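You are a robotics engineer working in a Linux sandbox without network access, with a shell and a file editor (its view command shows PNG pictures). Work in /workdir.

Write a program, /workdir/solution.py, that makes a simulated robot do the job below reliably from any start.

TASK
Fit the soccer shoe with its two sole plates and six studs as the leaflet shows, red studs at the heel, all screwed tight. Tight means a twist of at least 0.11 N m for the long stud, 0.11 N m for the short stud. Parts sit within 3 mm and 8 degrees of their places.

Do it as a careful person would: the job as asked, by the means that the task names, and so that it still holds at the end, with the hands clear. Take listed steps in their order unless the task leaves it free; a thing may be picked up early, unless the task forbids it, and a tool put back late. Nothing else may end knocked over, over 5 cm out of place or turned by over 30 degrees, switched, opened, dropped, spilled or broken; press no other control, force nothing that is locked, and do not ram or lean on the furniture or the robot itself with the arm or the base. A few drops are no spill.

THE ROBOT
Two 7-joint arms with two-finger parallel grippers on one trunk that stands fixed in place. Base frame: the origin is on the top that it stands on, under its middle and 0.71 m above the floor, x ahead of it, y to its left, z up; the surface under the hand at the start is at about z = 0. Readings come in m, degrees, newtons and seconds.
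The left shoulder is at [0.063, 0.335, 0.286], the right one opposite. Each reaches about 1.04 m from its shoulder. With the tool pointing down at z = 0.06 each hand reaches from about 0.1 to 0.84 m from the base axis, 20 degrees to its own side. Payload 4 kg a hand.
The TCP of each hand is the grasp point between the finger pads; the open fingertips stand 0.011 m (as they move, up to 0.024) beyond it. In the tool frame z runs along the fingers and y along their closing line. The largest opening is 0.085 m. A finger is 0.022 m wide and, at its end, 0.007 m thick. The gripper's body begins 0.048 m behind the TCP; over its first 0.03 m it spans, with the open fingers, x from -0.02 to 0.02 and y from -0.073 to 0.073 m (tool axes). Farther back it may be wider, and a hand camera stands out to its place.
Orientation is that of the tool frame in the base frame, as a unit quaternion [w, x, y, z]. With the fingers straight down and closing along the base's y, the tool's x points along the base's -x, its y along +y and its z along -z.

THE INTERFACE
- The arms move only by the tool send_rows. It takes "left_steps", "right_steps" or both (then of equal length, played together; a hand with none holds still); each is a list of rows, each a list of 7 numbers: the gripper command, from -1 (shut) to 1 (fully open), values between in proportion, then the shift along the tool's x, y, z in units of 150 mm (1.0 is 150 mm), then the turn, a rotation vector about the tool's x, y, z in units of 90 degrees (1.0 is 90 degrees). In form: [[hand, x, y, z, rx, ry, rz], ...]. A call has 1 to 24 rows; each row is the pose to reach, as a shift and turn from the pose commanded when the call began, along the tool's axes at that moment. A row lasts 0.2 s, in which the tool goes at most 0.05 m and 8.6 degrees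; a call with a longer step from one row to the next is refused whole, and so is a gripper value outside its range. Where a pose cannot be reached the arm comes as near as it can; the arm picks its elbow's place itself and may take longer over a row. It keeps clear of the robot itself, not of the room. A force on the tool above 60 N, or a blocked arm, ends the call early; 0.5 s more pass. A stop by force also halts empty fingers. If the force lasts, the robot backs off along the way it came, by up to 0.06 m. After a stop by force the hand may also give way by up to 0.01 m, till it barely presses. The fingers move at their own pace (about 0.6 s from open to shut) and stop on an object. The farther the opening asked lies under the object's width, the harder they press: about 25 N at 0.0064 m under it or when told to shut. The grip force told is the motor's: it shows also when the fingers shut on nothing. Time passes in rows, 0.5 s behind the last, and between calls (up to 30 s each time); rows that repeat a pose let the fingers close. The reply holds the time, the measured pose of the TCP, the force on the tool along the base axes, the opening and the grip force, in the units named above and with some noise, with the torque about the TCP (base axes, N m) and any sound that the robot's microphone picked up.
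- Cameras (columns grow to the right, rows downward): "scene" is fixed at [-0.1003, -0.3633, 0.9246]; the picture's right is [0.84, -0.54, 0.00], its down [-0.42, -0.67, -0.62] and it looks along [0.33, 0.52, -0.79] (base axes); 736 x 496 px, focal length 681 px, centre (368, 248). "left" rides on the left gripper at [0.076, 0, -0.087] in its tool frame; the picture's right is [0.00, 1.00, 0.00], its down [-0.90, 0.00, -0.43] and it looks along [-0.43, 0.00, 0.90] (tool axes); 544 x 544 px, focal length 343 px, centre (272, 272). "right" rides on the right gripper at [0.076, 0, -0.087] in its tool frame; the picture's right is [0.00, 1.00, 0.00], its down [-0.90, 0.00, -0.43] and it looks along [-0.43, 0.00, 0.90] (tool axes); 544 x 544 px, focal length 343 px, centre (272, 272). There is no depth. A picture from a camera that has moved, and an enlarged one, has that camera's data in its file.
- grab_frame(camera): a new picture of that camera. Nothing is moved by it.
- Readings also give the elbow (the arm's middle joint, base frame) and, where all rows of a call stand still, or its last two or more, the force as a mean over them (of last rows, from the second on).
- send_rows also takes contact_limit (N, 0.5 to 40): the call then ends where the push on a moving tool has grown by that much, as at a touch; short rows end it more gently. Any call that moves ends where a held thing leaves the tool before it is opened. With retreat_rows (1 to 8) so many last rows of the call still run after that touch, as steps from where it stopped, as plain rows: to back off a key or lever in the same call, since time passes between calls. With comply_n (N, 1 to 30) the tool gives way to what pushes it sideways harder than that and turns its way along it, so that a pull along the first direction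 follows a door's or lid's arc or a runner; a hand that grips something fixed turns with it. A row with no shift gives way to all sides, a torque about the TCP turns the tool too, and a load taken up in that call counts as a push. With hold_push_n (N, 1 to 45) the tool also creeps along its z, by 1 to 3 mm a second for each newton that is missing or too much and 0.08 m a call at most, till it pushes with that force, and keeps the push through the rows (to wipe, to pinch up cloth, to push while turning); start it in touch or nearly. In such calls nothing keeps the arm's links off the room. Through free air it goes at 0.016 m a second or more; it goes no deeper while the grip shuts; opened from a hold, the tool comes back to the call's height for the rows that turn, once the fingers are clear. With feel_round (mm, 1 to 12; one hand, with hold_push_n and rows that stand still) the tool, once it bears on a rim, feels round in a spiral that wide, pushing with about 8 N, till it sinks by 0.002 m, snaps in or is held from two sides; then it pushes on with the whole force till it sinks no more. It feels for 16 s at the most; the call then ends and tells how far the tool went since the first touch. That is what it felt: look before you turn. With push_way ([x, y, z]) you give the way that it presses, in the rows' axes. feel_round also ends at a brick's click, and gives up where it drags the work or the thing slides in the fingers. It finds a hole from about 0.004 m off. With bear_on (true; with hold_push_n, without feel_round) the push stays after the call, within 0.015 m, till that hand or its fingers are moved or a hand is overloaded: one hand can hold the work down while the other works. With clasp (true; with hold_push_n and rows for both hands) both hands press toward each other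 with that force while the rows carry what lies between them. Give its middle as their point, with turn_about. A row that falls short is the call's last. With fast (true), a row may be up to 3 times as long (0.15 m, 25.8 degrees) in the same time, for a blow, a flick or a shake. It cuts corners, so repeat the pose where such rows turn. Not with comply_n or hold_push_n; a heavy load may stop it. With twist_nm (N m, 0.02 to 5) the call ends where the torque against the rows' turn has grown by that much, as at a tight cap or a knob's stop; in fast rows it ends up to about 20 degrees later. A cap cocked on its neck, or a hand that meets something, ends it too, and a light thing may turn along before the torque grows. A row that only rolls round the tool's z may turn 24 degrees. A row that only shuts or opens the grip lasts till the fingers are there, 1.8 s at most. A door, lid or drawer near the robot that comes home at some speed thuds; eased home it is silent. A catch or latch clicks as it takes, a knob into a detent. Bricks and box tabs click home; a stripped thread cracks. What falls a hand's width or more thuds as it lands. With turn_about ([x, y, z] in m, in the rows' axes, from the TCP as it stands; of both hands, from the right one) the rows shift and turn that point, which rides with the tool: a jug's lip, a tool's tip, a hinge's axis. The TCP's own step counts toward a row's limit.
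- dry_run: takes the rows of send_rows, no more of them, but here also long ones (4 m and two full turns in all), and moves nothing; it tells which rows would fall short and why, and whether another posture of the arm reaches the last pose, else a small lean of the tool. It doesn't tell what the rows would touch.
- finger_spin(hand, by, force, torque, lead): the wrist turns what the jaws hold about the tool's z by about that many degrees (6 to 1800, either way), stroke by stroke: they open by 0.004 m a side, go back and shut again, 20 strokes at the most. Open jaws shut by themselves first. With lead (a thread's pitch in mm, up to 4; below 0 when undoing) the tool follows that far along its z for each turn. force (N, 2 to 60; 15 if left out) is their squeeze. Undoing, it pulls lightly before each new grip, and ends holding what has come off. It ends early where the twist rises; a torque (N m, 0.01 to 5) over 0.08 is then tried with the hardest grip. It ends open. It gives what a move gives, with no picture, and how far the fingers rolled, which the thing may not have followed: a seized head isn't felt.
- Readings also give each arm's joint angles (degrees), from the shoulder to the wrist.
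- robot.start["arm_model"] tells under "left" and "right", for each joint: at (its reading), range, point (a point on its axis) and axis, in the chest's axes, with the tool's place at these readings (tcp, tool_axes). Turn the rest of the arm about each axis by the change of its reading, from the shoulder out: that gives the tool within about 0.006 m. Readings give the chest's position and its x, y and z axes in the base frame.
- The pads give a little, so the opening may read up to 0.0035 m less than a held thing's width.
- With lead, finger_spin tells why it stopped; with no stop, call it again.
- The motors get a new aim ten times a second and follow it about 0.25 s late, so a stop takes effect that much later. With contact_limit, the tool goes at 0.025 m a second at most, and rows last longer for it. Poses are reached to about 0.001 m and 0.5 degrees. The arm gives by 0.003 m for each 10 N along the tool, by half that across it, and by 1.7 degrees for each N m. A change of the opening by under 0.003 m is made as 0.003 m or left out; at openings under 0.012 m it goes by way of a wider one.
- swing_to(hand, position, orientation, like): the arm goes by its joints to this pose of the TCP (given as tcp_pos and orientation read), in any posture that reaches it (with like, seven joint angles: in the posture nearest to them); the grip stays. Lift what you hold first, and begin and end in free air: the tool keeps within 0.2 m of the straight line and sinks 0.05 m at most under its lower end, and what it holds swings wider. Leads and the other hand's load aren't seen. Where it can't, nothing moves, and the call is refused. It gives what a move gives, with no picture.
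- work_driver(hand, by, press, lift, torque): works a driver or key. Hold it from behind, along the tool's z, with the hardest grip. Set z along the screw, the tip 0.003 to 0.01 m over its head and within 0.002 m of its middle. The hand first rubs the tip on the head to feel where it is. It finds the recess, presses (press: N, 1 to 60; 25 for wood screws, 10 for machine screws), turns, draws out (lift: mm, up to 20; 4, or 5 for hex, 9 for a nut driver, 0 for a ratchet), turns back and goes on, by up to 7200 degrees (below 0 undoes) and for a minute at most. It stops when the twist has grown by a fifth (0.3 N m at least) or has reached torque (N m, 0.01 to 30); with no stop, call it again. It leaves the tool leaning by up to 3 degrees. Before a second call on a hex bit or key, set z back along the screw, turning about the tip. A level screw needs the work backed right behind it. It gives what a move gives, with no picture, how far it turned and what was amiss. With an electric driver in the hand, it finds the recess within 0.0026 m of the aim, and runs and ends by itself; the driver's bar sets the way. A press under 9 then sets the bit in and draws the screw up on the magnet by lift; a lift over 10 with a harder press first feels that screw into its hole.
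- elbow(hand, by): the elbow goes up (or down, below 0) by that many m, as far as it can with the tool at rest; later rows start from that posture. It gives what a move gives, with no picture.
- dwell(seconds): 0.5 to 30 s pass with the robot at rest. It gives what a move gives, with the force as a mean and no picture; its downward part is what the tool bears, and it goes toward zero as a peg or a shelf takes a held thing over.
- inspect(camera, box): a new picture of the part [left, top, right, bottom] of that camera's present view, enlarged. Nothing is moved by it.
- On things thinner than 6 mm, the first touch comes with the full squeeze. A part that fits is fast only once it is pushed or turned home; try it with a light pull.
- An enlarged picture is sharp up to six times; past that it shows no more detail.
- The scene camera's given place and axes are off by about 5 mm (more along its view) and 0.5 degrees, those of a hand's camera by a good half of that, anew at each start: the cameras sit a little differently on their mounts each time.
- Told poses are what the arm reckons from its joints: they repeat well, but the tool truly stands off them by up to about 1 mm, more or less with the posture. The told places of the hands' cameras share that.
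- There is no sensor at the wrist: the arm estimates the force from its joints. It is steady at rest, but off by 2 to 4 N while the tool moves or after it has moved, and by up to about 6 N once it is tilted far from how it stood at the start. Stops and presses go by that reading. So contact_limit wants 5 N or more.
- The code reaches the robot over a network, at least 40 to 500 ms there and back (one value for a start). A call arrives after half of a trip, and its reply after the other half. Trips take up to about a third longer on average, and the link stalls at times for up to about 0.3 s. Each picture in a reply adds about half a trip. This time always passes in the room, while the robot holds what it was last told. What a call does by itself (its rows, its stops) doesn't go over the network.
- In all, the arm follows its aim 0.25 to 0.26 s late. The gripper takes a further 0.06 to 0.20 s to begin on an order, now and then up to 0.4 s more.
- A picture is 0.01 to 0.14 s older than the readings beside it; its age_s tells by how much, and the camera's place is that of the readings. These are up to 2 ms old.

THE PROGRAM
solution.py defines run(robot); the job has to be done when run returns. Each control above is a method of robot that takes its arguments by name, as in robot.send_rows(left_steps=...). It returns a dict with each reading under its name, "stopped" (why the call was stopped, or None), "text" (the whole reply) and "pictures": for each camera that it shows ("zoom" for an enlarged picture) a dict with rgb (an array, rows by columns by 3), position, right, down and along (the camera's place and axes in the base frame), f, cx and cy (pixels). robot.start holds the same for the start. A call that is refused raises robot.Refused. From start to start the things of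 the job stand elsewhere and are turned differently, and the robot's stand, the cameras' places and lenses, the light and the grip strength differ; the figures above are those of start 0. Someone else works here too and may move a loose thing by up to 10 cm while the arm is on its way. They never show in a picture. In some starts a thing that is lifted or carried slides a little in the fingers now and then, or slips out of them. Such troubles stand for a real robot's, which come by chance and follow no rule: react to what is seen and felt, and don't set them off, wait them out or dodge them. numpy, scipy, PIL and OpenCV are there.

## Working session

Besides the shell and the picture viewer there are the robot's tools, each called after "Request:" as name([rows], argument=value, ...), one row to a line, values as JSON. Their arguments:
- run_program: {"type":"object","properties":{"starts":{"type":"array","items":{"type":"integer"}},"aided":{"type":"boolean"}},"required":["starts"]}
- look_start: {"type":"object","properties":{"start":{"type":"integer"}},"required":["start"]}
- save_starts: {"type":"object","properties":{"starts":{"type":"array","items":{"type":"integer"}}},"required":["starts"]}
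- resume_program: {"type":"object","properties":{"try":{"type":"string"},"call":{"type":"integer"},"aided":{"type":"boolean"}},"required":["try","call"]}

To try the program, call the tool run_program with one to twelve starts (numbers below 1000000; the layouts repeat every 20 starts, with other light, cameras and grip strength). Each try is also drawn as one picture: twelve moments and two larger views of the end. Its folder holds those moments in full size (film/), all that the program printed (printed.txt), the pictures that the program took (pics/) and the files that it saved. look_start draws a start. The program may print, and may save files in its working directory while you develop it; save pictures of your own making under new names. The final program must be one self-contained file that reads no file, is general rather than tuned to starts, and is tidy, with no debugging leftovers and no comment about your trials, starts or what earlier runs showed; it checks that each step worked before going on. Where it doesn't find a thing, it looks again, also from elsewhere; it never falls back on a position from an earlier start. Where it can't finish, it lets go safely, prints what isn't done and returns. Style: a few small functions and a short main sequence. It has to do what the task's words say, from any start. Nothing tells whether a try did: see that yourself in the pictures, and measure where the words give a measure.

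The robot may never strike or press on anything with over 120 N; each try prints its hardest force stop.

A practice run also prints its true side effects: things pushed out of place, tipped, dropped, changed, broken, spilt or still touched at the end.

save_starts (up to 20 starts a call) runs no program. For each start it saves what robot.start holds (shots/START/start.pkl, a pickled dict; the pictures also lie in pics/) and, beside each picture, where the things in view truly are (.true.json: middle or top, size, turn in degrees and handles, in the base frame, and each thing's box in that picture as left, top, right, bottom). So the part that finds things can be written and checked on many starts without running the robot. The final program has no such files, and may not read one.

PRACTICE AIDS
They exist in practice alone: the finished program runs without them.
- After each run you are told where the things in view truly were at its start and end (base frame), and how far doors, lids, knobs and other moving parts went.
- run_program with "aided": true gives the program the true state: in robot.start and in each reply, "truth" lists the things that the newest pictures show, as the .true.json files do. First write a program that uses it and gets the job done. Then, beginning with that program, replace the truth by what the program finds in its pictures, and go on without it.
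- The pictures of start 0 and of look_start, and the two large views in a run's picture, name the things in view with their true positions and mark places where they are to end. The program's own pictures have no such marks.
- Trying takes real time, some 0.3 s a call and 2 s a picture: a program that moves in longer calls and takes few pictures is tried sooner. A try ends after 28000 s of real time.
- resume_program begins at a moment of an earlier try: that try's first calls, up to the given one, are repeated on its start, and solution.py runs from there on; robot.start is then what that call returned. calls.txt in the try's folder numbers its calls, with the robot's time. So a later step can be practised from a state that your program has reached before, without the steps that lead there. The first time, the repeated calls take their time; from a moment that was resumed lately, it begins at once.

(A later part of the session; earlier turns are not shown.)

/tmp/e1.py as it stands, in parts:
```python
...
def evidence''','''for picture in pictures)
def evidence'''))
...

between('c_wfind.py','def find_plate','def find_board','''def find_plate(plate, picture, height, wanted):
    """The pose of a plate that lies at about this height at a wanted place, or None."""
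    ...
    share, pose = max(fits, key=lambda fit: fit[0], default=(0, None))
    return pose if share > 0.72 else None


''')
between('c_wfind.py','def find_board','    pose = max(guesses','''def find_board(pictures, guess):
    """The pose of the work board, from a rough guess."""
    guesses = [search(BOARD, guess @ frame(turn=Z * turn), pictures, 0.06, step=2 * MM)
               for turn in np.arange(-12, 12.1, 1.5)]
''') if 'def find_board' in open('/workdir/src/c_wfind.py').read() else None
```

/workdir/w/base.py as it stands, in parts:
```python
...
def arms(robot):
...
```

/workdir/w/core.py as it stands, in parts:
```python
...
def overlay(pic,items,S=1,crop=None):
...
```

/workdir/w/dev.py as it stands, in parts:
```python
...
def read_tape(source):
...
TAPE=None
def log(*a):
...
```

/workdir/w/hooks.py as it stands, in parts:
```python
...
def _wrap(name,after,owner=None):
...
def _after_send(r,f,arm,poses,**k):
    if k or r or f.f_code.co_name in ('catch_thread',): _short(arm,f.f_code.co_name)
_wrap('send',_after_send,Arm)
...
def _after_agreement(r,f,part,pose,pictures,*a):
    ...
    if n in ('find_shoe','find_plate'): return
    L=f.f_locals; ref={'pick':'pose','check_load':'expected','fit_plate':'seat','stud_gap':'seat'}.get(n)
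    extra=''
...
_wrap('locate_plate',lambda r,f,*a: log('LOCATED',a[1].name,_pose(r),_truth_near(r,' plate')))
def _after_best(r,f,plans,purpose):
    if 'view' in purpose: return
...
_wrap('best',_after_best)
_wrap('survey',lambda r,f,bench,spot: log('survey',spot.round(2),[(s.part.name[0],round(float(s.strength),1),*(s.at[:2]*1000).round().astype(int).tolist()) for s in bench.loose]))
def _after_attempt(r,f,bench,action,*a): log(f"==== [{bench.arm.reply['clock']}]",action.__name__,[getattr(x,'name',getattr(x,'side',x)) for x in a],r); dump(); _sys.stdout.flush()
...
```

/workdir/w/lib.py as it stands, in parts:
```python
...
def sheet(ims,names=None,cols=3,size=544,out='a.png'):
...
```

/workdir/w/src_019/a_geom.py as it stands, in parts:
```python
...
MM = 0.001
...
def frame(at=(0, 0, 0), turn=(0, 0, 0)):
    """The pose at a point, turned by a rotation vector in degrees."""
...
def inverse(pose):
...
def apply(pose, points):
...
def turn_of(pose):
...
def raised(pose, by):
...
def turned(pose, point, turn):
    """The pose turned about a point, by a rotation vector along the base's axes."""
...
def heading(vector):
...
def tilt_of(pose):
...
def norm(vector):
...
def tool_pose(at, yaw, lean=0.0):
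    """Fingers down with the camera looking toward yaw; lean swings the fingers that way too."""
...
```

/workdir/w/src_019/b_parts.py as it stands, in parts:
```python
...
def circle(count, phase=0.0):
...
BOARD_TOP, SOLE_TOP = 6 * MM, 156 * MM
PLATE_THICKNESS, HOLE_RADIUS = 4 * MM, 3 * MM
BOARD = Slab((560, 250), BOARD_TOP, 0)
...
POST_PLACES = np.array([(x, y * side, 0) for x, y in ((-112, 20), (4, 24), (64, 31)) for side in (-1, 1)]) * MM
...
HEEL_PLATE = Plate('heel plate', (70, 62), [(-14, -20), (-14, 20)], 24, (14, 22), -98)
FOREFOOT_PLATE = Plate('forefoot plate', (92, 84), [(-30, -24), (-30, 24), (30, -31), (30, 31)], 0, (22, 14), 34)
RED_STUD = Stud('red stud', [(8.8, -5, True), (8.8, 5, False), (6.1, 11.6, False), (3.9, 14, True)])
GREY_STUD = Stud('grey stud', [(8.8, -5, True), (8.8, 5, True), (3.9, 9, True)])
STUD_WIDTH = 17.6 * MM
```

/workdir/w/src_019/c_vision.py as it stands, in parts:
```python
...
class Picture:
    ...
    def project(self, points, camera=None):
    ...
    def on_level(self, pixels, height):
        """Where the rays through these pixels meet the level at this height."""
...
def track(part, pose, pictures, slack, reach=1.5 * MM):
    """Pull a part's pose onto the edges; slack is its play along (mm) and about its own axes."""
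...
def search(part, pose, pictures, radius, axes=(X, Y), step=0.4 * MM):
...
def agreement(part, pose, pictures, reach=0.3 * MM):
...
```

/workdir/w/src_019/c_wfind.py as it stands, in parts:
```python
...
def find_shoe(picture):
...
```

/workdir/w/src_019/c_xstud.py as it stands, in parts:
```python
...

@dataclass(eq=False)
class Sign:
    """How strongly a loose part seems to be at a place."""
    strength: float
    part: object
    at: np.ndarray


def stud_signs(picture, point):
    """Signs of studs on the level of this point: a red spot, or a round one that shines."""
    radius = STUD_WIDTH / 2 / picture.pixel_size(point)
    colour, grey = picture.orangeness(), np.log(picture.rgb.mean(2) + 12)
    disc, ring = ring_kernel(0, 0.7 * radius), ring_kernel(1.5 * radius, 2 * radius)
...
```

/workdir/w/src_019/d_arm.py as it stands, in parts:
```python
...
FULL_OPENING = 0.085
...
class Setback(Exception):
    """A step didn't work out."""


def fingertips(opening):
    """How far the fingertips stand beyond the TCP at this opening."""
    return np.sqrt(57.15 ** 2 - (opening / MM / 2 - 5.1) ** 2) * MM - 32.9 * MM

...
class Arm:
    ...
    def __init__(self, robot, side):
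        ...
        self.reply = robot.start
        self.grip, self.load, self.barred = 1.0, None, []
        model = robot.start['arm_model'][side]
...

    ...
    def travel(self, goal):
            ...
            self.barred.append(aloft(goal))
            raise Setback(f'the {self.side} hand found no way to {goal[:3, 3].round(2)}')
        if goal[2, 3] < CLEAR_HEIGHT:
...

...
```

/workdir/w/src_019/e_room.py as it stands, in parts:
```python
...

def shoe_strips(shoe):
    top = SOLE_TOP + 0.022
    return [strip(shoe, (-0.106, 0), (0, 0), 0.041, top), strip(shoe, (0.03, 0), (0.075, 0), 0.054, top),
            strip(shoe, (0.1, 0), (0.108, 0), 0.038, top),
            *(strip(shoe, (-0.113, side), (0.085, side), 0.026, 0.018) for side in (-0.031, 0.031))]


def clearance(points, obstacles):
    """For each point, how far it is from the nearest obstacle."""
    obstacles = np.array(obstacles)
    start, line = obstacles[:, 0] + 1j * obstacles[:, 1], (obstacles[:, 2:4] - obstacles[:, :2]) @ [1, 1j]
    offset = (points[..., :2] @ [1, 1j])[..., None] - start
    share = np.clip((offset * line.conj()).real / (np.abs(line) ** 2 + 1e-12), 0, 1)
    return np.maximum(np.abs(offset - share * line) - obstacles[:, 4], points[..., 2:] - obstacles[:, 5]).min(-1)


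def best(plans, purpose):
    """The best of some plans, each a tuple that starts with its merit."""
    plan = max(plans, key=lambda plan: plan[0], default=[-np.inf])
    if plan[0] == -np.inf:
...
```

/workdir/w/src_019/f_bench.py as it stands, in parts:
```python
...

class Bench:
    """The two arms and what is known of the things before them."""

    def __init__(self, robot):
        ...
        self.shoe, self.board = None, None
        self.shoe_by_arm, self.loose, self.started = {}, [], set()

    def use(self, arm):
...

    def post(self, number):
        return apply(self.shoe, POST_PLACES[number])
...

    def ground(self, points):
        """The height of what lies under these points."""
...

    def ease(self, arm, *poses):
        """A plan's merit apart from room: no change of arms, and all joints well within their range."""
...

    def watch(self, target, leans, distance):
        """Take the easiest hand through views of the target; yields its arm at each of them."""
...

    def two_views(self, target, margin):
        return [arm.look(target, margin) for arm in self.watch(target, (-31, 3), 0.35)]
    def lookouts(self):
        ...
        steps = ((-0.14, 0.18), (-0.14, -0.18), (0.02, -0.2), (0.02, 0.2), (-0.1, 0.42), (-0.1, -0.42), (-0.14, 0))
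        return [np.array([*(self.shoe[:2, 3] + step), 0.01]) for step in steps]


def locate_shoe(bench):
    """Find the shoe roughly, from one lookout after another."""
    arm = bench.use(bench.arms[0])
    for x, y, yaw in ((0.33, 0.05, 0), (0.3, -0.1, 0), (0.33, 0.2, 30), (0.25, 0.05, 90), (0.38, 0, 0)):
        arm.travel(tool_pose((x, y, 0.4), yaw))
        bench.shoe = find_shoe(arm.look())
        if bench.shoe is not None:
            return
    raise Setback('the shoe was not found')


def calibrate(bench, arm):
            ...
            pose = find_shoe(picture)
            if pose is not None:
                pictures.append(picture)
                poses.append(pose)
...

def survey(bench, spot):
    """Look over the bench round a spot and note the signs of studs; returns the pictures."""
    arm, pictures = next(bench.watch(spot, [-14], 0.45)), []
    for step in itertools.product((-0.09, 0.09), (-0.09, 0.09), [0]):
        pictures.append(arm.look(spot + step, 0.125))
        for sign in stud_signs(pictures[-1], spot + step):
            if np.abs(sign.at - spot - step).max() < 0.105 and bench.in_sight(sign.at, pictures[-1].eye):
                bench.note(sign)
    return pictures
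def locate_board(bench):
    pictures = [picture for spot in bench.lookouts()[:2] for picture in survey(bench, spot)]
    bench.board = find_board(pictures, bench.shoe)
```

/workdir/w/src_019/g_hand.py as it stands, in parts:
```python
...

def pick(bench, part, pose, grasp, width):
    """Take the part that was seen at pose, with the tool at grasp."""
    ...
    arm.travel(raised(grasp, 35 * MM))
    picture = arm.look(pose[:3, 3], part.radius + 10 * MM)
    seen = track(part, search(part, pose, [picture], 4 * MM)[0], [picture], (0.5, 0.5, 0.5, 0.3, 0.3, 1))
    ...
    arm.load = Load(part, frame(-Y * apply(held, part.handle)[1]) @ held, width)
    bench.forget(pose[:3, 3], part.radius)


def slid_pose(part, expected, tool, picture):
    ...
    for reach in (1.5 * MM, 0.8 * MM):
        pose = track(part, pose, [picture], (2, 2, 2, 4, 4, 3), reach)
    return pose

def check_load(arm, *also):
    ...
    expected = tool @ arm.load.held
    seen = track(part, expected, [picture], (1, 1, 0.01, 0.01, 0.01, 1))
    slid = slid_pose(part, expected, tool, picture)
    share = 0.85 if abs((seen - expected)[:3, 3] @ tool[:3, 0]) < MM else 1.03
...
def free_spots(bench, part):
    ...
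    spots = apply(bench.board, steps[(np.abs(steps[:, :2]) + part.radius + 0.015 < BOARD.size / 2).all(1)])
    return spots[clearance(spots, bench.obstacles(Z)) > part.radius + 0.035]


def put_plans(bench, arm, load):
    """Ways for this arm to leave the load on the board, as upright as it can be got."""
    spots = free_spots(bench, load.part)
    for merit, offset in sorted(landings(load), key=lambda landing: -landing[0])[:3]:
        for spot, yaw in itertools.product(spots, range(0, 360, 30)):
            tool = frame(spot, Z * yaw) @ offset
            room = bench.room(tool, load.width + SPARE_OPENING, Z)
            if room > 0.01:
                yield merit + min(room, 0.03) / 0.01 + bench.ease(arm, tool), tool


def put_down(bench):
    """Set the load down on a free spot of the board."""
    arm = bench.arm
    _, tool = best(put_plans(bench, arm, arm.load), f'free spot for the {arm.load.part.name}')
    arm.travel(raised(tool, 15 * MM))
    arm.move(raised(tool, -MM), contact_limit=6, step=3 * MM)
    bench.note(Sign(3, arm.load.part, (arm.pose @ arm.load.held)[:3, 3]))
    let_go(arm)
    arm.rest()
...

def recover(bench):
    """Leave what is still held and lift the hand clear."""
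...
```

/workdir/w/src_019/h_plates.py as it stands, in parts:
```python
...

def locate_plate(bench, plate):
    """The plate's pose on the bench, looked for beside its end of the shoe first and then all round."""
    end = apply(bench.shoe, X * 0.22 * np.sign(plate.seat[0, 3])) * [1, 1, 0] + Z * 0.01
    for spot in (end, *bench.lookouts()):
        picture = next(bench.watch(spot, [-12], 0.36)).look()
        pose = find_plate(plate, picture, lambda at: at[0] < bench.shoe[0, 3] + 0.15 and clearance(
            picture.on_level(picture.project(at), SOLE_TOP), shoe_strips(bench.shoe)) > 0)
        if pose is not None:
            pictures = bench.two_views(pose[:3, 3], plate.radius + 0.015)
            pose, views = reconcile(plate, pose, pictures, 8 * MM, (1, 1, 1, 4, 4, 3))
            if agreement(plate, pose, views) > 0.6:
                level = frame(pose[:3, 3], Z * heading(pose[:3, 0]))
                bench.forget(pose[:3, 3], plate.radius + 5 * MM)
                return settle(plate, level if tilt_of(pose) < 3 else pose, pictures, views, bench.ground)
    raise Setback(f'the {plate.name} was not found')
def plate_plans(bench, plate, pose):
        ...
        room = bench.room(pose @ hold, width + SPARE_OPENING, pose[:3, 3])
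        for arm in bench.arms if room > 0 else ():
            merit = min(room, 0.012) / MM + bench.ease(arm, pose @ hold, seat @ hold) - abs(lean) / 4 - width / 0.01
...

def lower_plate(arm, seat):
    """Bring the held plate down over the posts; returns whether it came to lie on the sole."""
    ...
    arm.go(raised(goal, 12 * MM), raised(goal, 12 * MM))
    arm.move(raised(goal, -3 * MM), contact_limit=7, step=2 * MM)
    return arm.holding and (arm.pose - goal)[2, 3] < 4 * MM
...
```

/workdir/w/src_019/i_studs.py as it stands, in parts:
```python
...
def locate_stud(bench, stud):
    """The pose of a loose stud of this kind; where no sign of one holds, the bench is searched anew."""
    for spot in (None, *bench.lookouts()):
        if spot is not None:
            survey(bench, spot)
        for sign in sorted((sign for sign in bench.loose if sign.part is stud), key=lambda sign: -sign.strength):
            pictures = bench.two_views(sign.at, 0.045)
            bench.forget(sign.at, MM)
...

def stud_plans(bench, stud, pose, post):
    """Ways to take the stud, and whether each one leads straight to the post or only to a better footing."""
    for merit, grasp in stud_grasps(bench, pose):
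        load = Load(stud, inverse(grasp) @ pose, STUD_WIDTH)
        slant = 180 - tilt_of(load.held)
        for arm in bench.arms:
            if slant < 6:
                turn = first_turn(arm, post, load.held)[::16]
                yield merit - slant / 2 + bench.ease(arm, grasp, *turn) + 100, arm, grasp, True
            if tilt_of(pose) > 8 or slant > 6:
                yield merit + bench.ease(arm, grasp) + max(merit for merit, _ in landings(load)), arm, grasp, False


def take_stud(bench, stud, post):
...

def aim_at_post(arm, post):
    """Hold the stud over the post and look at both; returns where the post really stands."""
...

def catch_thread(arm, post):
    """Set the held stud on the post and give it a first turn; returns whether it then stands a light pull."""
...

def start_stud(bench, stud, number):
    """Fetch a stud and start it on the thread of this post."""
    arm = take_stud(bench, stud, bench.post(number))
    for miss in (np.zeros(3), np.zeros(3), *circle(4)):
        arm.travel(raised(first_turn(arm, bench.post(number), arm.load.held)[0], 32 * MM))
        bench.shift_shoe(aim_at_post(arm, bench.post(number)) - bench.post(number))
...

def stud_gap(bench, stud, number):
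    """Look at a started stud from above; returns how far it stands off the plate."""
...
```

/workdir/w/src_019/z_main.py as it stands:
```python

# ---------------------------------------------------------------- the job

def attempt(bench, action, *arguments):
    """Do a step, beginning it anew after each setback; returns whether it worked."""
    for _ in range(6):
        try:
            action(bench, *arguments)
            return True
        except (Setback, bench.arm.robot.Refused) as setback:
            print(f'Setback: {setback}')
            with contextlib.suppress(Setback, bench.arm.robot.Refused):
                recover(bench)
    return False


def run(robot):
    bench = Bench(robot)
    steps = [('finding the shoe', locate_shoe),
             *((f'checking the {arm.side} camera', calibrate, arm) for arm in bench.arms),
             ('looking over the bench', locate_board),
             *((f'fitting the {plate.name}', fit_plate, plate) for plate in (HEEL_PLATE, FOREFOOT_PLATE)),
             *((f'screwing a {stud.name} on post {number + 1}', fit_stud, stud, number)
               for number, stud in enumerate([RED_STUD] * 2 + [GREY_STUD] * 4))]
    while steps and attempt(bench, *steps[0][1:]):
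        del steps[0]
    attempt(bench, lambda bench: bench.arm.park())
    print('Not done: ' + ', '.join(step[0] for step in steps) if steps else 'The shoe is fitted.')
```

```bash
cd /workdir && python - <<'E'
s=open('/tmp/e1.py').read()
s=s.replace("between('c_wfind.py','def find_plate','def find_board','''","between('c_wfind.py','def find_plate',None,'''").replace("    return pose if share > 0.72 else None\n\n\n''')","    return pose if share > 0.72 else None\n\n''')")
s=s[:s.index("between('c_wfind.py','def find_board'")]
open('/tmp/e1.py','w').write(s)
E
cat >> /tmp/e1.py <<'E'
between('c_xstud.py','def find_board','    pose = max(guesses','''def find_board(pictures, guess):
    """The pose of the work board, from a rough guess."""
    guesses = [search(BOARD, guess @ frame(turn=Z * turn), pictures, 0.06, step=2 * MM)
               for turn in np.arange(-12, 12.1, 1.5)]
''')

# ---- arm
sub('d_arm.py',
('''    """A step didn't work out."""
''','''    """A step didn't work out."""


class NoWay(Setback):
    """The robot found no way to a pose."""
'''),
("self.grip, self.load, self.barred = 1.0, None, []","self.grip, self.load, self.barred, self.tried = 1.0, None, [], []"),
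("raise Setback(f'the {self.side} hand found no way","raise NoWay(f'the {self.side} hand found no way"))

# ---- room
between('e_room.py','def shoe_strips','def clearance','''def shoe_strips(shoe):
    top = SOLE_TOP + 0.022
    return [strip(shoe, (-0.106, 0), (0, 0), 0.041, top), strip(shoe, (0.03, 0), (0.075, 0), 0.054, top),
            strip(shoe, (0.1, 0), (0.108, 0), 0.038, top)]


def stand_strips(shoe):
    return [strip(shoe, (-0.113, side), (0.085, side), 0.026, 0.018) for side in (-0.031, 0.031)]


def lug_strip(shoe, plate):
    radius = plate.lug_size.min() / 2
    middle, half = plate.handle[:2], plate.lug_size / 2 - radius
    return strip(shoe @ plate.seat, middle - half, middle + half, radius, SOLE_TOP + 14 * MM)


''')
between('e_room.py','\n\ndef best(',None,'\n')

# ---- bench
sub('f_bench.py',
('''class Bench:
''','''@dataclass(eq=False)
class Plan:
    """A way to do something: where an arm goes first, with what opening, and what follows there."""
    merit: float
    arm: Arm
    pose: np.ndarray
    opening: float
    then: object = None


class Bench:
'''),
('''        self.shoe_by_arm, self.loose, self.started = {}, [], set()
''','''        self.shoe_by_arm, self.loose, self.fitted, self.started = {}, [], [], set()
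'''),
('''    def post(self, number):''','''    def follow(self, plans, purpose):
        """Set out on the best plan for which the robot finds a way; returns that plan."""
        for plan in sorted(plans, key=lambda plan: -plan.merit):
            if plan.merit > -np.inf and plan.arm.reaches(aloft(plan.pose)):
                self.use(plan.arm).rise()
                plan.arm.set_opening(plan.opening)
                with contextlib.suppress(NoWay):
                    plan.arm.travel(plan.pose)
                    return plan
        raise Setback(f'there is no {purpose} within reach')

    def post(self, number):'''))
between('f_bench.py','    def ground(','    def ease(','''    def on_sole(self, points):
        return (points[..., 2] > SOLE_TOP - 0.02) & (clearance(points * [1, 1, 0], shoe_strips(self.shoe)) < 0)

    def ground(self, points):
        """The height of what lies under these points."""
        plates = sum(plate.covers(self.shoe @ plate.seat, points) for plate in self.fitted)
        return np.where(self.on_sole(points), SOLE_TOP + PLATE_THICKNESS * plates,
                        BOARD_TOP * BOARD.covers(self.board, points))

    def fittings(self, near):
        """What stands up from the sole, save a bare post at this point."""
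        studs = [pillar(self.post(number), 9 * MM, SOLE_TOP + 25 * MM) for number in self.started]
        posts = [pillar(post, 2.5 * MM, SOLE_TOP + 10 * MM) for post in apply(self.shoe, POST_PLACES)
                 if norm((post - near)[:2]) > 7 * MM]
        return studs + posts + [lug_strip(self.shoe, plate) for plate in self.fitted]

    def obstacles(self, near=-Z):
        """All that a hand working at this point has to keep off; the thing at the point is left out."""
        shoe = self.fittings(near) if self.on_sole(near) else shoe_strips(self.shoe) + stand_strips(self.shoe)
        robot = [pillar((0, 0), 0.048, 0.05), [-0.1, 0, 0.025, 0, 0.035, 0.11], pillar((-0.03, 0), 0.035, 1),
                 *(pillar(arm.shoulder, 0.065, 0.4) for arm in self.arms)]
        back = max(self.shoe[0, 3] + 0.11, near[0] + 0.06) + 1
        clutter = [[back + far, -2, back + far, 2, 1, top] for far, top in ((0, 0.17), (0.04, 0.25), (0.08, 0.4))]
        return shoe + robot + clutter + [pillar(sign.at, 8 * MM, sign.at[2] + 0.015) for sign in self.loose
                                         if sign.strength > 0.7 and norm(sign.at - near) > 0.014]

    def room(self, tool, opening, near=-Z):
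        """The least gap between the hand at this pose and its surroundings."""
        return clearance(apply(tool, hand_points(opening)), self.obstacles(near)).min()

''')
between('f_bench.py','    def watch(','    def two_views','''    def view_plans(self, target, leans, distance):
        for arm, yaw, slant in itertools.product(self.arms, range(0, 360, 15), (0, -16, 16)):
            poses = [arm.viewpoint(target, yaw, lean + slant, distance) for lean in leans]
            hidden = sum(not self.in_sight(target, apply(pose, arm.mount[:3, 3])) for pose in poses)
            if all(self.room(pose, FULL_OPENING, target) > 0.01 for pose in poses):
                merit = self.ease(arm, *poses) - 20 * hidden - abs(slant) / 3
                yield Plan(merit, arm, poses[0], FULL_OPENING, poses[1:])

    def watch(self, target, leans, distance):
        """Take the easiest hand through views of the target; yields its arm at each of them."""
        plan = self.follow(self.view_plans(target, leans, distance), f'view of {target.round(2)}')
        yield plan.arm
        for pose in plan.then:
            plan.arm.travel(pose)
            yield plan.arm

''')
sub('f_bench.py',
('''        return [np.array([*(self.shoe[:2, 3] + step), 0.01]) for step in steps]
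''','''        return [np.array([*(self.shoe[:2, 3] + step), 0.01]) for step in steps]

    @property
    def sole(self):
        return self.shoe[:3, 3] + Z * 0.01
'''),
('''def locate_shoe(bench):
    """Find the shoe roughly, from one lookout after another."""''','''def spot_shoe(bench):
    """The shoe's rough pose, looked for from one place after another."""'''),
('''        bench.shoe = find_shoe(arm.look())
        if bench.shoe is not None:
            return
''','''        shoe = find_shoe(arm.look())
        if shoe is not None:
            return shoe
'''),
("            if pose is not None:\n","            if pose is not None and alike(pose, bench.shoe, 18 * MM, 4):\n"),
('''def survey(bench, spot):
    """Look over the bench round a spot and note the signs of studs; returns the pictures."""
    arm, pictures = next(bench.watch(spot, [-14], 0.45)), []
''','''def locate_shoe(bench):
    bench.shoe, bench.shoe_by_arm = spot_shoe(bench), {}
    for arm in bench.arms:
        calibrate(bench, arm)


def survey(bench, spot):
    """Look over the level round a spot and note the signs of studs; returns the pictures."""
    arm, pictures = next(bench.watch(spot, [-14], 0.45 - spot[2] / 3)), []
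'''),
('''            if np.abs(sign.at - spot - step).max() < 0.105 and bench.in_sight(sign.at, pictures[-1].eye):
''','''            if (np.abs(sign.at - spot - step).max() < 0.105 and sign.at[2] - bench.ground(sign.at) < 0.02
                    and bench.in_sight(sign.at, pictures[-1].eye)):
'''),
('''    pictures = [picture for spot in bench.lookouts()[:2] for picture in survey(bench, spot)]
    bench.board = find_board(pictures, bench.shoe)
''','''    """Find the work board, which lies under the shoe and along it, and the studs that lie about."""
    bench.board = frame(bench.shoe[:3, 3] * [1, 1, 0] - X * 0.04, Z * heading(bench.shoe[:3, 0]))
    pictures = [picture for spot in bench.lookouts()[:2] for picture in survey(bench, spot)]
    bench.board = find_board(pictures, bench.board)
'''))

# ---- hand
sub('g_hand.py',('''@dataclass
class Load:''','''HOVER = 35 * MM


@dataclass
class Load:'''))
between('g_hand.py','def pick(','    picture = arm.look(pose','''def grasp_plan(bench, merit, arm, middle, grasp, width, *later):
    """The plan for a grasp and the later poses; one with a hidden view or one that was tried before comes last."""
    hover = raised(grasp, HOVER)
    merit += bench.ease(arm, grasp, *later)
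    if merit > -np.inf:
        merit -= 30 * sum(alike(grasp, other, 0.01, 25) for other in arm.tried)
        merit -= 120 * (not bench.in_sight(middle, apply(hover, arm.mount[:3, 3])))
    return Plan(merit, arm, hover, width + SPARE_OPENING, later)


def pick(bench, part, pose, plans):
    """Take the part that was seen at pose, by the best of these plans; returns that plan."""
    plan = bench.follow(plans, f'grip on the {part.name}')
    arm, grasp, width = plan.arm, raised(plan.pose, -HOVER), plan.opening - SPARE_OPENING
    arm.tried.append(grasp)
''')
sub('g_hand.py',
('''    bench.forget(pose[:3, 3], part.radius)
''','''    bench.forget(pose[:3, 3], part.radius)
    return plan
'''),
('''        pose = track(part, pose, [picture], (2, 2, 2, 4, 4, 3), reach)
''','''        pivot = frame(apply(pose, part.handle) - tool[:3, 3]) @ tool
        pose = track(part, pose, [picture], (2, 1, 2, 0.2, 4, 0.5), reach, pivot)
'''),
('''    seen = track(part, expected, [picture], (1, 1, 0.01, 0.01, 0.01, 1))
''','''    seen = expected
    for reach in (part.radius / 14, MM):
        seen = track(part, seen, [picture], (1, 1, 0.01, 0.01, 0.01, 1), reach)
'''),
("bench.obstacles(Z)","bench.obstacles()"))
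between('g_hand.py','def put_plans','    bench.note(Sign(3, arm.load','''def put_plans(bench, arm, load):
    """Ways for this arm to leave the load on the board, as upright as it can be got and handy for both arms."""
    ways = sorted(landings(load), key=lambda landing: -landing[0])[:3]
    for spot in free_spots(bench, load.part):
        awkward = sum(not other.reaches(aloft(tool_pose(spot, other.yaw_at(spot)))) for other in bench.arms)
        for (merit, offset), yaw in itertools.product(ways, range(0, 360, 30)):
            tool = frame(spot, Z * yaw) @ offset
            room = bench.room(tool, load.width + SPARE_OPENING)
            if room > 0.01:
                merit += min(room, 0.03) / 0.01 + bench.ease(arm, tool) - 9 * awkward
                yield Plan(merit, arm, raised(tool, 15 * MM), 0)


def put_down(bench):
    """Set the load down on a free spot of the board."""
    arm = bench.arm
    plan = bench.follow(put_plans(bench, arm, arm.load), f'free spot for the {arm.load.part.name}')
    arm.move(raised(plan.pose, -16 * MM), contact_limit=6, step=3 * MM)
''')
between('g_hand.py','def recover',None,'''def free_hand(bench):
    """Leave what is still held and lift the hand clear."""
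    if bench.arm.holding:
        put_down(bench)
    else:
        let_go(bench.arm)
    bench.arm.rise()

''')

# ---- plates
between('h_plates.py','def locate_plate','            pictures = bench.two_views','''def locate_plate(bench, plate):
    """The plate's pose, looked for beside its end of the shoe first, then on the sole and then all round."""
    def wanted(at):
        if at[2] > SOLE_TOP:
            return bench.on_sole(at)
        over = picture.on_level(picture.project(at), SOLE_TOP)
        return at[0] < bench.shoe[0, 3] + 0.15 and not bench.on_sole(over)

    end = apply(bench.shoe, X * 0.22 * np.sign(plate.seat[0, 3])) * [1, 1, 0] + Z * 0.01
    for spot in (end, bench.sole, *bench.lookouts()):
        picture = next(bench.watch(spot, [-12], 0.36)).look()
        pose = find_plate(plate, picture, spot[2] - 4 * MM, wanted)
        if pose is not None:
''')
between('h_plates.py','        for arm in bench.arms if room','def lower_plate','''        merit = min(room, 0.012) / MM - abs(lean) / 4 - width / 0.01
        for arm in bench.arms if room > 0 else ():
            yield grasp_plan(bench, merit, arm, pose[:3, 3] + Z * 0.01, pose @ hold, width, seat @ hold)


''')
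between('h_plates.py','    arm.move(raised(goal, -3 * MM)',None,'''    touched = arm.move(raised(goal, -8 * MM), contact_limit=7, step=1.5 * MM)
    return touched and arm.holding and (arm.pose - goal)[2, 3] < 4 * MM


def lay_plate(arm, seat):
    """Lay the held plate over its posts, let go and see that it lies flat in its place."""
    plate = arm.load.part
    arm.travel(raised(seat, 45 * MM) @ inverse(arm.load.held))
    check_load(arm)
    if not any(lower_plate(arm, frame(miss * MM) @ seat) for miss in (np.zeros(3), np.zeros(3), *circle(4))):
        raise Setback(f'the {plate.name} did not go over the posts')
    let_go(arm)
    arm.go(raised(arm.pose, 0.06))
    picture = arm.look(seat[:3, 3], plate.radius + 8 * MM)
    seen = track(plate, seat, [picture], (2, 2, 2, 1, 1, 3), 2 * MM)
    if agreement(plate, seen, [picture]) < 0.5 or not alike(seen, seat, 4 * MM, 4):
        raise Setback(f'the {plate.name} does not lie in its place')


def fit_plate(bench, plate):
    pose = locate_plate(bench, plate)
    if not alike(pose, bench.shoe @ plate.seat, 2.5 * MM, 4):
        arm = pick(bench, plate, pose, plate_plans(bench, plate, pose)).arm
        lay_plate(arm, bench.shoe @ plate.seat)
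    bench.fitted.append(plate)

''')

# ---- studs
sub('i_studs.py',
('''    """The pose of a loose stud of this kind; where no sign of one holds, the bench is searched anew."""
    for spot in (None, *bench.lookouts()):
        if spot is not None:
            survey(bench, spot)
        for sign in sorted((sign for sign in bench.loose if sign.part is stud), key=lambda sign: -sign.strength):
''','''    """The pose of a loose stud of this kind, first of all one on the sole; if no sign holds, the search goes on."""
    for spot in (None, *bench.lookouts()):
        if spot is not None:
            survey(bench, spot)
        signs = [sign for sign in bench.loose if sign.part is stud]
        for sign in sorted(signs, key=lambda sign: (not bench.on_sole(sign.at), -sign.strength)):
'''))
between('i_studs.py','def stud_plans','def aim_at_post','''def stud_plans(bench, stud, pose, post):
    """Ways to take the stud: those that lead straight to the post, and those that lead to a better footing."""
    for merit, grasp in stud_grasps(bench, pose):
        load = Load(stud, inverse(grasp) @ pose, STUD_WIDTH)
        slant, landing = 180 - tilt_of(load.held), max(merit for merit, _ in landings(load))
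        for arm in bench.arms:
            yield grasp_plan(bench, merit + landing, arm, pose[:3, 3], grasp, STUD_WIDTH)
            if slant < 6:
                turn = first_turn(arm, post, load.held)[::16]
                yield grasp_plan(bench, merit - slant / 2 + 100, arm, pose[:3, 3], grasp, STUD_WIDTH, *turn)


''')
between('i_studs.py','def catch_thread','def stud_gap','''def stands_pull(arm):
    """Try the held stud with a light pull; if the thread holds it, let go."""
    low = arm.pose
    arm.move(raised(low, 6 * MM), contact_limit=12, step=MM)
    caught = arm.holding and (arm.pose - low)[2, 3] < 2.5 * MM
    if caught:
        arm.move(raised(arm.pose, -2 * MM))
        let_go(arm)
    return caught


def catch_thread(bench, number):
    """Set the held stud on the post and give it a first turn, till it stands a light pull."""
    arm = bench.arm
    for miss in (np.zeros(3), np.zeros(3), *circle(4)):
        arm.travel(raised(first_turn(arm, bench.post(number), arm.load.held)[0], 32 * MM))
        bench.shift_shoe(aim_at_post(arm, bench.post(number)) - bench.post(number))
        post = bench.post(number) + miss * MM
        start = first_turn(arm, post, arm.load.held)[0]
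        arm.go(raised(start, 10 * MM), raised(start, 10 * MM))
        arm.move(raised(start, 2 * MM), contact_limit=6, step=1.5 * MM)
        arm.move(*(turned(arm.pose, post, -Z * angle) for angle in range(8, FIRST_TURN + 1, 8)), hold_push_n=5)
        if stands_pull(arm):
            return
    raise Setback(f'the {arm.load.part.name} did not catch the thread')


def start_stud(bench, stud, number):
    """Fetch a stud and start it on this post; one that lies or stands on its head is first set on its foot."""
    for _ in range(6):
        pose = locate_stud(bench, stud)
        plan = pick(bench, stud, pose, stud_plans(bench, stud, pose, bench.post(number)))
        if norm(pose[:3, 3] - bench.post(number) - Z * 13 * MM) < 8 * MM and stands_pull(plan.arm):
            return
        if plan.then:
            return catch_thread(bench, number)
        put_down(bench)
    raise Setback(f'the {stud.name} did not come to stand')


def post_plans(bench, post):
    """Ways to bring an empty hand over a post."""
    for arm in bench.arms:
        turn = first_turn(arm, post, frame(Z * 0.02, X * 180))[::16]
        yield Plan(bench.ease(arm, *turn), arm, raised(turn[1], HOVER), STUD_WIDTH + SPARE_OPENING)


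''')
sub('i_studs.py',
('''        start_stud(bench, stud, number)
''','''        start_stud(bench, stud, number)
        bench.started.add(number)
    else:
        bench.follow(post_plans(bench, bench.post(number)), f'place over post {number + 1}')
'''))

open('/workdir/src/z_main.py','w').write('''
# ---------------------------------------------------------------- the job

def check_sole(bench):
    """Look the sole over: a stud may have dropped on it, or the shoe may have been moved."""
    if FOREFOOT_PLATE in bench.fitted:
        survey(bench, bench.sole)
    elif bench.board is not None:
        seen = find_shoe(next(bench.watch(bench.sole, [-12], 0.32)).look())
        if len(bench.shoe_by_arm) < 2 or (seen is not None and not alike(seen, bench.shoe, 8 * MM, 3)):
            locate_shoe(bench)


def stand_back(bench):
    free_hand(bench)
    bench.arm.park()


def attempt(bench, action, *arguments):
    """Do a step, beginning it anew after each setback; returns whether it worked."""
    for arm in bench.arms:
        arm.barred.clear()
    for setbacks in range(8):
        try:
            if setbacks:
                free_hand(bench)
                check_sole(bench)
            action(bench, *arguments)
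            return True
        except (Setback, bench.arm.robot.Refused) as setback:
            print(f'Setback: {setback}')
    return False


def run(robot):
    bench = Bench(robot)
    steps = [('finding the shoe', locate_shoe), ('looking over the bench', locate_board),
             *((f'fitting the {plate.name}', fit_plate, plate) for plate in (HEEL_PLATE, FOREFOOT_PLATE)),
             *((f'screwing a {stud.name} on post {number + 1}', fit_stud, stud, number)
               for number, stud in enumerate([RED_STUD] * 2 + [GREY_STUD] * 4))]
    while steps and attempt(bench, *steps[0][1:]):
        del steps[0]
    attempt(bench, stand_back)
    print('Not done: ' + ', '.join(step[0] for step in steps) if steps else 'The shoe is fitted.')
''')
E
python /tmp/e1.py && python - <<'E'
s=open('/workdir/w/hooks.py').read()
i=s.index('def _after_best'); j=s.index("_wrap('survey'")
s=s[:i]+'''def _after_follow(r,f,bench,plans,purpose):
    if 'view' in purpose: return
    tool=r.pose
    log('plan',purpose,f'{r.merit:.1f}',r.arm.side,bool(r.then),(tool[:3,3]*1000).round(1),f'yaw {heading(tool[:3,1])-90:.0f} lean {np.degrees(np.arcsin(np.cross(tool[:3,1],tool[:3,2])[2]*-1)):.0f}')
_wrap('follow',_after_follow,Bench)
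'''+s[j:]
s=s.replace("'fit_plate':'seat'","'lay_plate':'seat'").replace("in ('catch_thread',)","in ('catch_thread','stands_pull')").replace("*(s.at[:2]*1000)","*(s.at*1000)")
s+='''
_print=print
def print(*a):
    line=' '.join(str(x) for x in a)
    with open('log.txt','a') as f: f.write(line+'\\n')
    if not line.startswith('#'): _print(f'#{TAPE.n if TAPE else 0}',line)
'''
open('/workdir/w/hooks.py','w').write(s)
E
cd w; cat t15.py; cat > t18.py <<'E'
from off import *
import sys
parts={p.name:p for p in (RED_STUD,GREY_STUD,HEEL_PLATE,FOREFOOT_PLATE)}
class A:
    def look(s,*a): return s.p
    def pose_in(s,p): return s.pose
def one(src):
  out=[]; T=read_tape(src); T=[t for t in T if not isinstance(t[2],str)]
  for p in pictures(src,('check_load',)):
        e=p.e; part=parts[e['load'][0]]; tool=e['pose']; exp=tool@e['load'][1]
        a=A(); a.p=p; a.pose=tool; a.load=Load(part,e['load'][1],0); check_load(a); seen=tool@a.load.held
        slid=slid_pose(part,exp,tool,p)
        tr=min([t for t in T[e['call']][2]['truth'] if t['name'][-4:]==part.name[-4:]],key=lambda t:norm(t['centre']-exp[:3,3]))
        up={'heel plate':7,'forefoot plate':7,'red stud':4.5,'grey stud':2}[part.name]*MM
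        err=lambda q:(apply(q,Z*up)-tr['centre'])*1000
        out.append((src,e['call'],part.name,np.allclose(seen,slid),err(seen),tilt_of(seen)-tr['tilt'],err(slid),tilt_of(slid)-tr['tilt'],evidence(part,seen,[p])/evidence(part,slid,[p])))
  return out
from multiprocessing import Pool
R=sum(Pool(6).map(one,sys.argv[1:]),[])
for name in parts:
    r=[x for x in R if x[2]==name]
    print(name,len(r),'slid chosen',sum(x[3] for x in r))
    for k,t in ((4,'chosen'),(6,'slid')): print('  ',t,'mean',np.mean([x[k] for x in r],0).round(1),'sd',np.std([x[k] for x in r],0).round(1),'max',np.abs([x[k] for x in r]).max(0).round(1),'tilt max',np.abs([x[k+1] for x in r]).max().round(1),'rms',np.sqrt(np.mean(np.square([x[k+1] for x in r]))).round(1))
for x in R:
    if x[3] or abs(x[7])>2: print(*[np.round(v,1) if not isinstance(v,(str,bool,int)) else v for v in x])
E
nproc; time python t18.py 019_start{0,1,2,5,7,10,11,12,17,19} 016_start{0,13}
```

```text
from off import *
import time,sys
class R:
    Refused=KeyError
def mock(s):
    r=R(); r.start=load(s); b=Bench(r); T=truth(s)
    return b,T
D=data()
for s in map(int,sys.argv[1:]):
    b,T=mock(s); d=D[s]
    P=[fl(p) for p in d['pics'] if p.e['tag']=='tile'][:8]; b.shoe=P[0].e['shoe']; b.board=find_board(P,b.shoe)
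    for t in d['studs']: b.note(Sign(2,RED_STUD if t['name'][0]=='l' else GREY_STUD,np.array([*t['centre'][:2],0.01])))
    for k in range(6):
        P=[fl(p) for p in d['pics'] if p.e['tag']=='stud' and p.e['k']==k]
        if len(P)<2: continue
        t=P[0].e['t']; stud=RED_STUD if t['name'][0]=='l' else GREY_STUD; at=P[0].e['at']
        pose=find_stud(stud,at*[1,1,0]+Z*b.ground(at),P,b.ground)
        t0=time.time(); post=apply(b.shoe,POST_PLACES[0 if stud is RED_STUD else 4])
        try:
            m,arm,grasp,ready=best(stud_plans(b,stud,pose,post),'x'); held=inverse(grasp)@pose
            print(s,k,stud.name,t['tilt'],t['foot_top_z'][0],(pose[:3,3]*1000).round(1),'%.1f'%m,arm.side,ready,'lean %.0f'%np.degrees(np.arctan2(-grasp[2,0],-grasp[2,2])),(held[:3,3]*1000).round(1),'slant %.0f'%(180-tilt_of(held)),'%.1fs'%(time.time()-t0),flush=True)
            if not ready:
                t0=time.time(); m,tool=best(put_plans(b,arm,Load(stud,held,STUD_WIDTH)),'y')
                print('     put %.1f'%m,(tool[:3,3]*1000).round(),'yaw %.0f lean %.0f'%(heading(tool[:3,1])-90,np.degrees(np.arctan2(-tool[2,0],-tool[2,2]))),'tilt %.0f drop %.1f'%(tilt_of(tool@held),stud.lowest(tool@held)*1000-6),arm.posture(tool)[0].round(),'%.1fs'%(time.time()-t0))
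        except Setback as e: print(s,k,e)
2
red stud 20 slid chosen 1
   chosen mean [ 0.1  0.2 -0.1] sd [0.5 0.4 0.4] max [0.8 1.  1.2] tilt max 1.7 rms 0.6
   slid mean [ 0.4  0.1 -0.6] sd [0.5 0.5 0.8] max [1.3 1.3 1.6] tilt max 1.2 rms 0.6
grey stud 35 slid chosen 1
   chosen mean [ 0.2  0.2 -0.2] sd [0.6 0.6 0.7] max [1.6 1.9 2.5] tilt max 0.9 rms 0.4
   slid mean [-0.1  0.2  0.3] sd [0.5 0.6 0.6] max [1.4 2.  2.1] tilt max 0.9 rms 0.4
heel plate 38 slid chosen 5
   chosen mean [0.4 0.1 0.5] sd [0.6 0.7 1.3] max [1.6 2.2 3.6] tilt max 6.2 rms 1.8
   slid mean [0.4 0.1 0.6] sd [0.7 0.7 1.2] max [1.6 2.2 3.5] tilt max 6.2 rms 2.1
forefoot plate 36 slid chosen 8
   chosen mean [ 0.1 -0.1 -0.3] sd [0.5 0.9 0.9] max [1.1 2.3 3.5] tilt max 4.8 rms 1.3
   slid mean [ 0.1 -0.1 -0.3] sd [0.5 0.9 0.9] max [1.1 2.5 3.5] tilt max 4.4 rms 1.3
019_start0 95 forefoot plate True [-0.6  0.4 -0.5] -0.5 [-0.6  0.4 -0.5] -0.5 1.0
019_start1 62 heel plate True [-1.6  0.3  2. ] 0.4 [-1.6  0.3  2. ] 0.4 1.0
019_start1 112 forefoot plate True [ 0.4 -0.9 -3.5] 2.4 [ 0.4 -0.9 -3.5] 2.4 1.0
019_start1 114 forefoot plate False [-0.6 -0.5 -2. ] -4.8 [-0.5 -0.1 -2.3] -4.3 1.1
019_start1 116 forefoot plate False [ 0.2 -0.1 -2.4] -4.8 [ 0.1 -0.1 -2.2] -4.4 1.0
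019_start2 61 heel plate True [0.3 1.  2.6] 6.2 [0.3 1.  2.6] 6.2 1.0
019_start2 63 heel plate False [0.4 0.2 3.2] -6.0 [0.6 0.1 2.7] -5.8 1.0
019_start2 65 heel plate False [0.6 0.4 3.6] -6.0 [0.6 0.4 3.5] -5.7 1.0
019_start2 69 heel plate True [0.6 0.3 2.2] -1.2 [0.6 0.3 2.2] -1.2 1.0
019_start2 101 forefoot plate True [ 0.4 -0.4  0.8] 0.8 [ 0.4 -0.4  0.8] 0.8 1.0
019_start7 65 heel plate True [ 0.4 -0.5 -0.3] 0.5 [ 0.4 -0.5 -0.3] 0.5 1.0
019_start7 98 forefoot plate True [ 1.  -1.2 -0.7] 0.6 [ 1.  -1.2 -0.7] 0.6 1.0
019_start10 253 red stud True [ 0.7 -0.4 -0.8] -0.1 [ 0.7 -0.4 -0.8] -0.1 1.0
019_start11 64 heel plate False [ 1.  -1.7 -0. ] 0.3 [ 1.  -2.   1.6] 6.1 1.1
019_start11 105 forefoot plate True [-0.8  2.3  0.9] 0.4 [-0.8  2.3  0.9] 0.4 1.0
019_start12 63 heel plate True [-0.2  0.1  2.7] -0.3 [-0.2  0.1  2.7] -0.3 1.0
019_start12 101 forefoot plate True [ 0.1 -1.  -1.8] 0.9 [ 0.1 -1.  -1.8] 0.9 1.0
019_start17 310 grey stud True [-0.7 -0.2  0.3] -0.5 [-0.7 -0.2  0.3] -0.5 1.0
016_start0 62 heel plate False [ 0.7  0.1 -0.4] 0.2 [0.5 0.4 1. ] 3.9 1.0
016_start0 95 forefoot plate True [-0.3  0.1  0.5] 0.4 [-0.3  0.1  0.5] 0.4 1.0
016_start0 97 forefoot plate True [-0.5 -0.3  0. ] 0.8 [-0.5 -0.3  0. ] 0.8 1.0
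real	0m33.611s
user	1m3.225s
sys	0m1.893s
```

```bash
cd /workdir/w && cat > t20.py <<'E'
from off import *
ims=[]
for src,calls in (('019_start2',(61,)),('019_start1',(112,))):
    T=[t for t in read_tape(src) if not isinstance(t[2],str)]
    for p in pictures(src,['check_load']):
        if p.e['call'] in calls:
            part=HEEL_PLATE if 'heel' in p.e['load'][0] else FOREFOOT_PLATE
            exp=p.e['pose']@p.e['load'][1]
            c=p.e['call']; s=p.e['side']
            print((exp[:3,3]*1000).round(1),tilt_of(exp),p.e['load'][1][:3,3],[t for t in T[c][2]['truth'] if t['name']==part.name][0]['centre'],T[c-1][2][s+'_tcp_pos'],T[c][2].get(s+'_tcp_pos'),T[c][2]['pictures']['zoom'].get('age_s'))
            slid=slid_pose(part,exp,p.e['pose'],p)
            print(evidence(part,exp,[p]),evidence(part,slid,[p]),turn_of(inverse(exp)@slid))
            ims.append(overlay(p,[(part,exp),(part,slid)],2))
sheet(ims,cols=2,size=900)
E
python t20.py
```

```text
[341.8  96.6 202.4] 0.18860088985297824 [0.0251 0.     0.0271] [0.342, 0.097, 0.21] [0.3418, 0.0781, 0.2344] None 0.086
13.031705503405952 47.288436717628315 [-0.1098 -6.035   0.1269]
[342.   64.7 201.8] 0.21241012819582664 [0.0019 0.     0.0331] [0.341, 0.066, 0.208] [0.3424, 0.0598, 0.2346] None 0.069
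-31.88740843155189 22.739791472049113 [ -0.3035 -10.2346  -0.7514]
```

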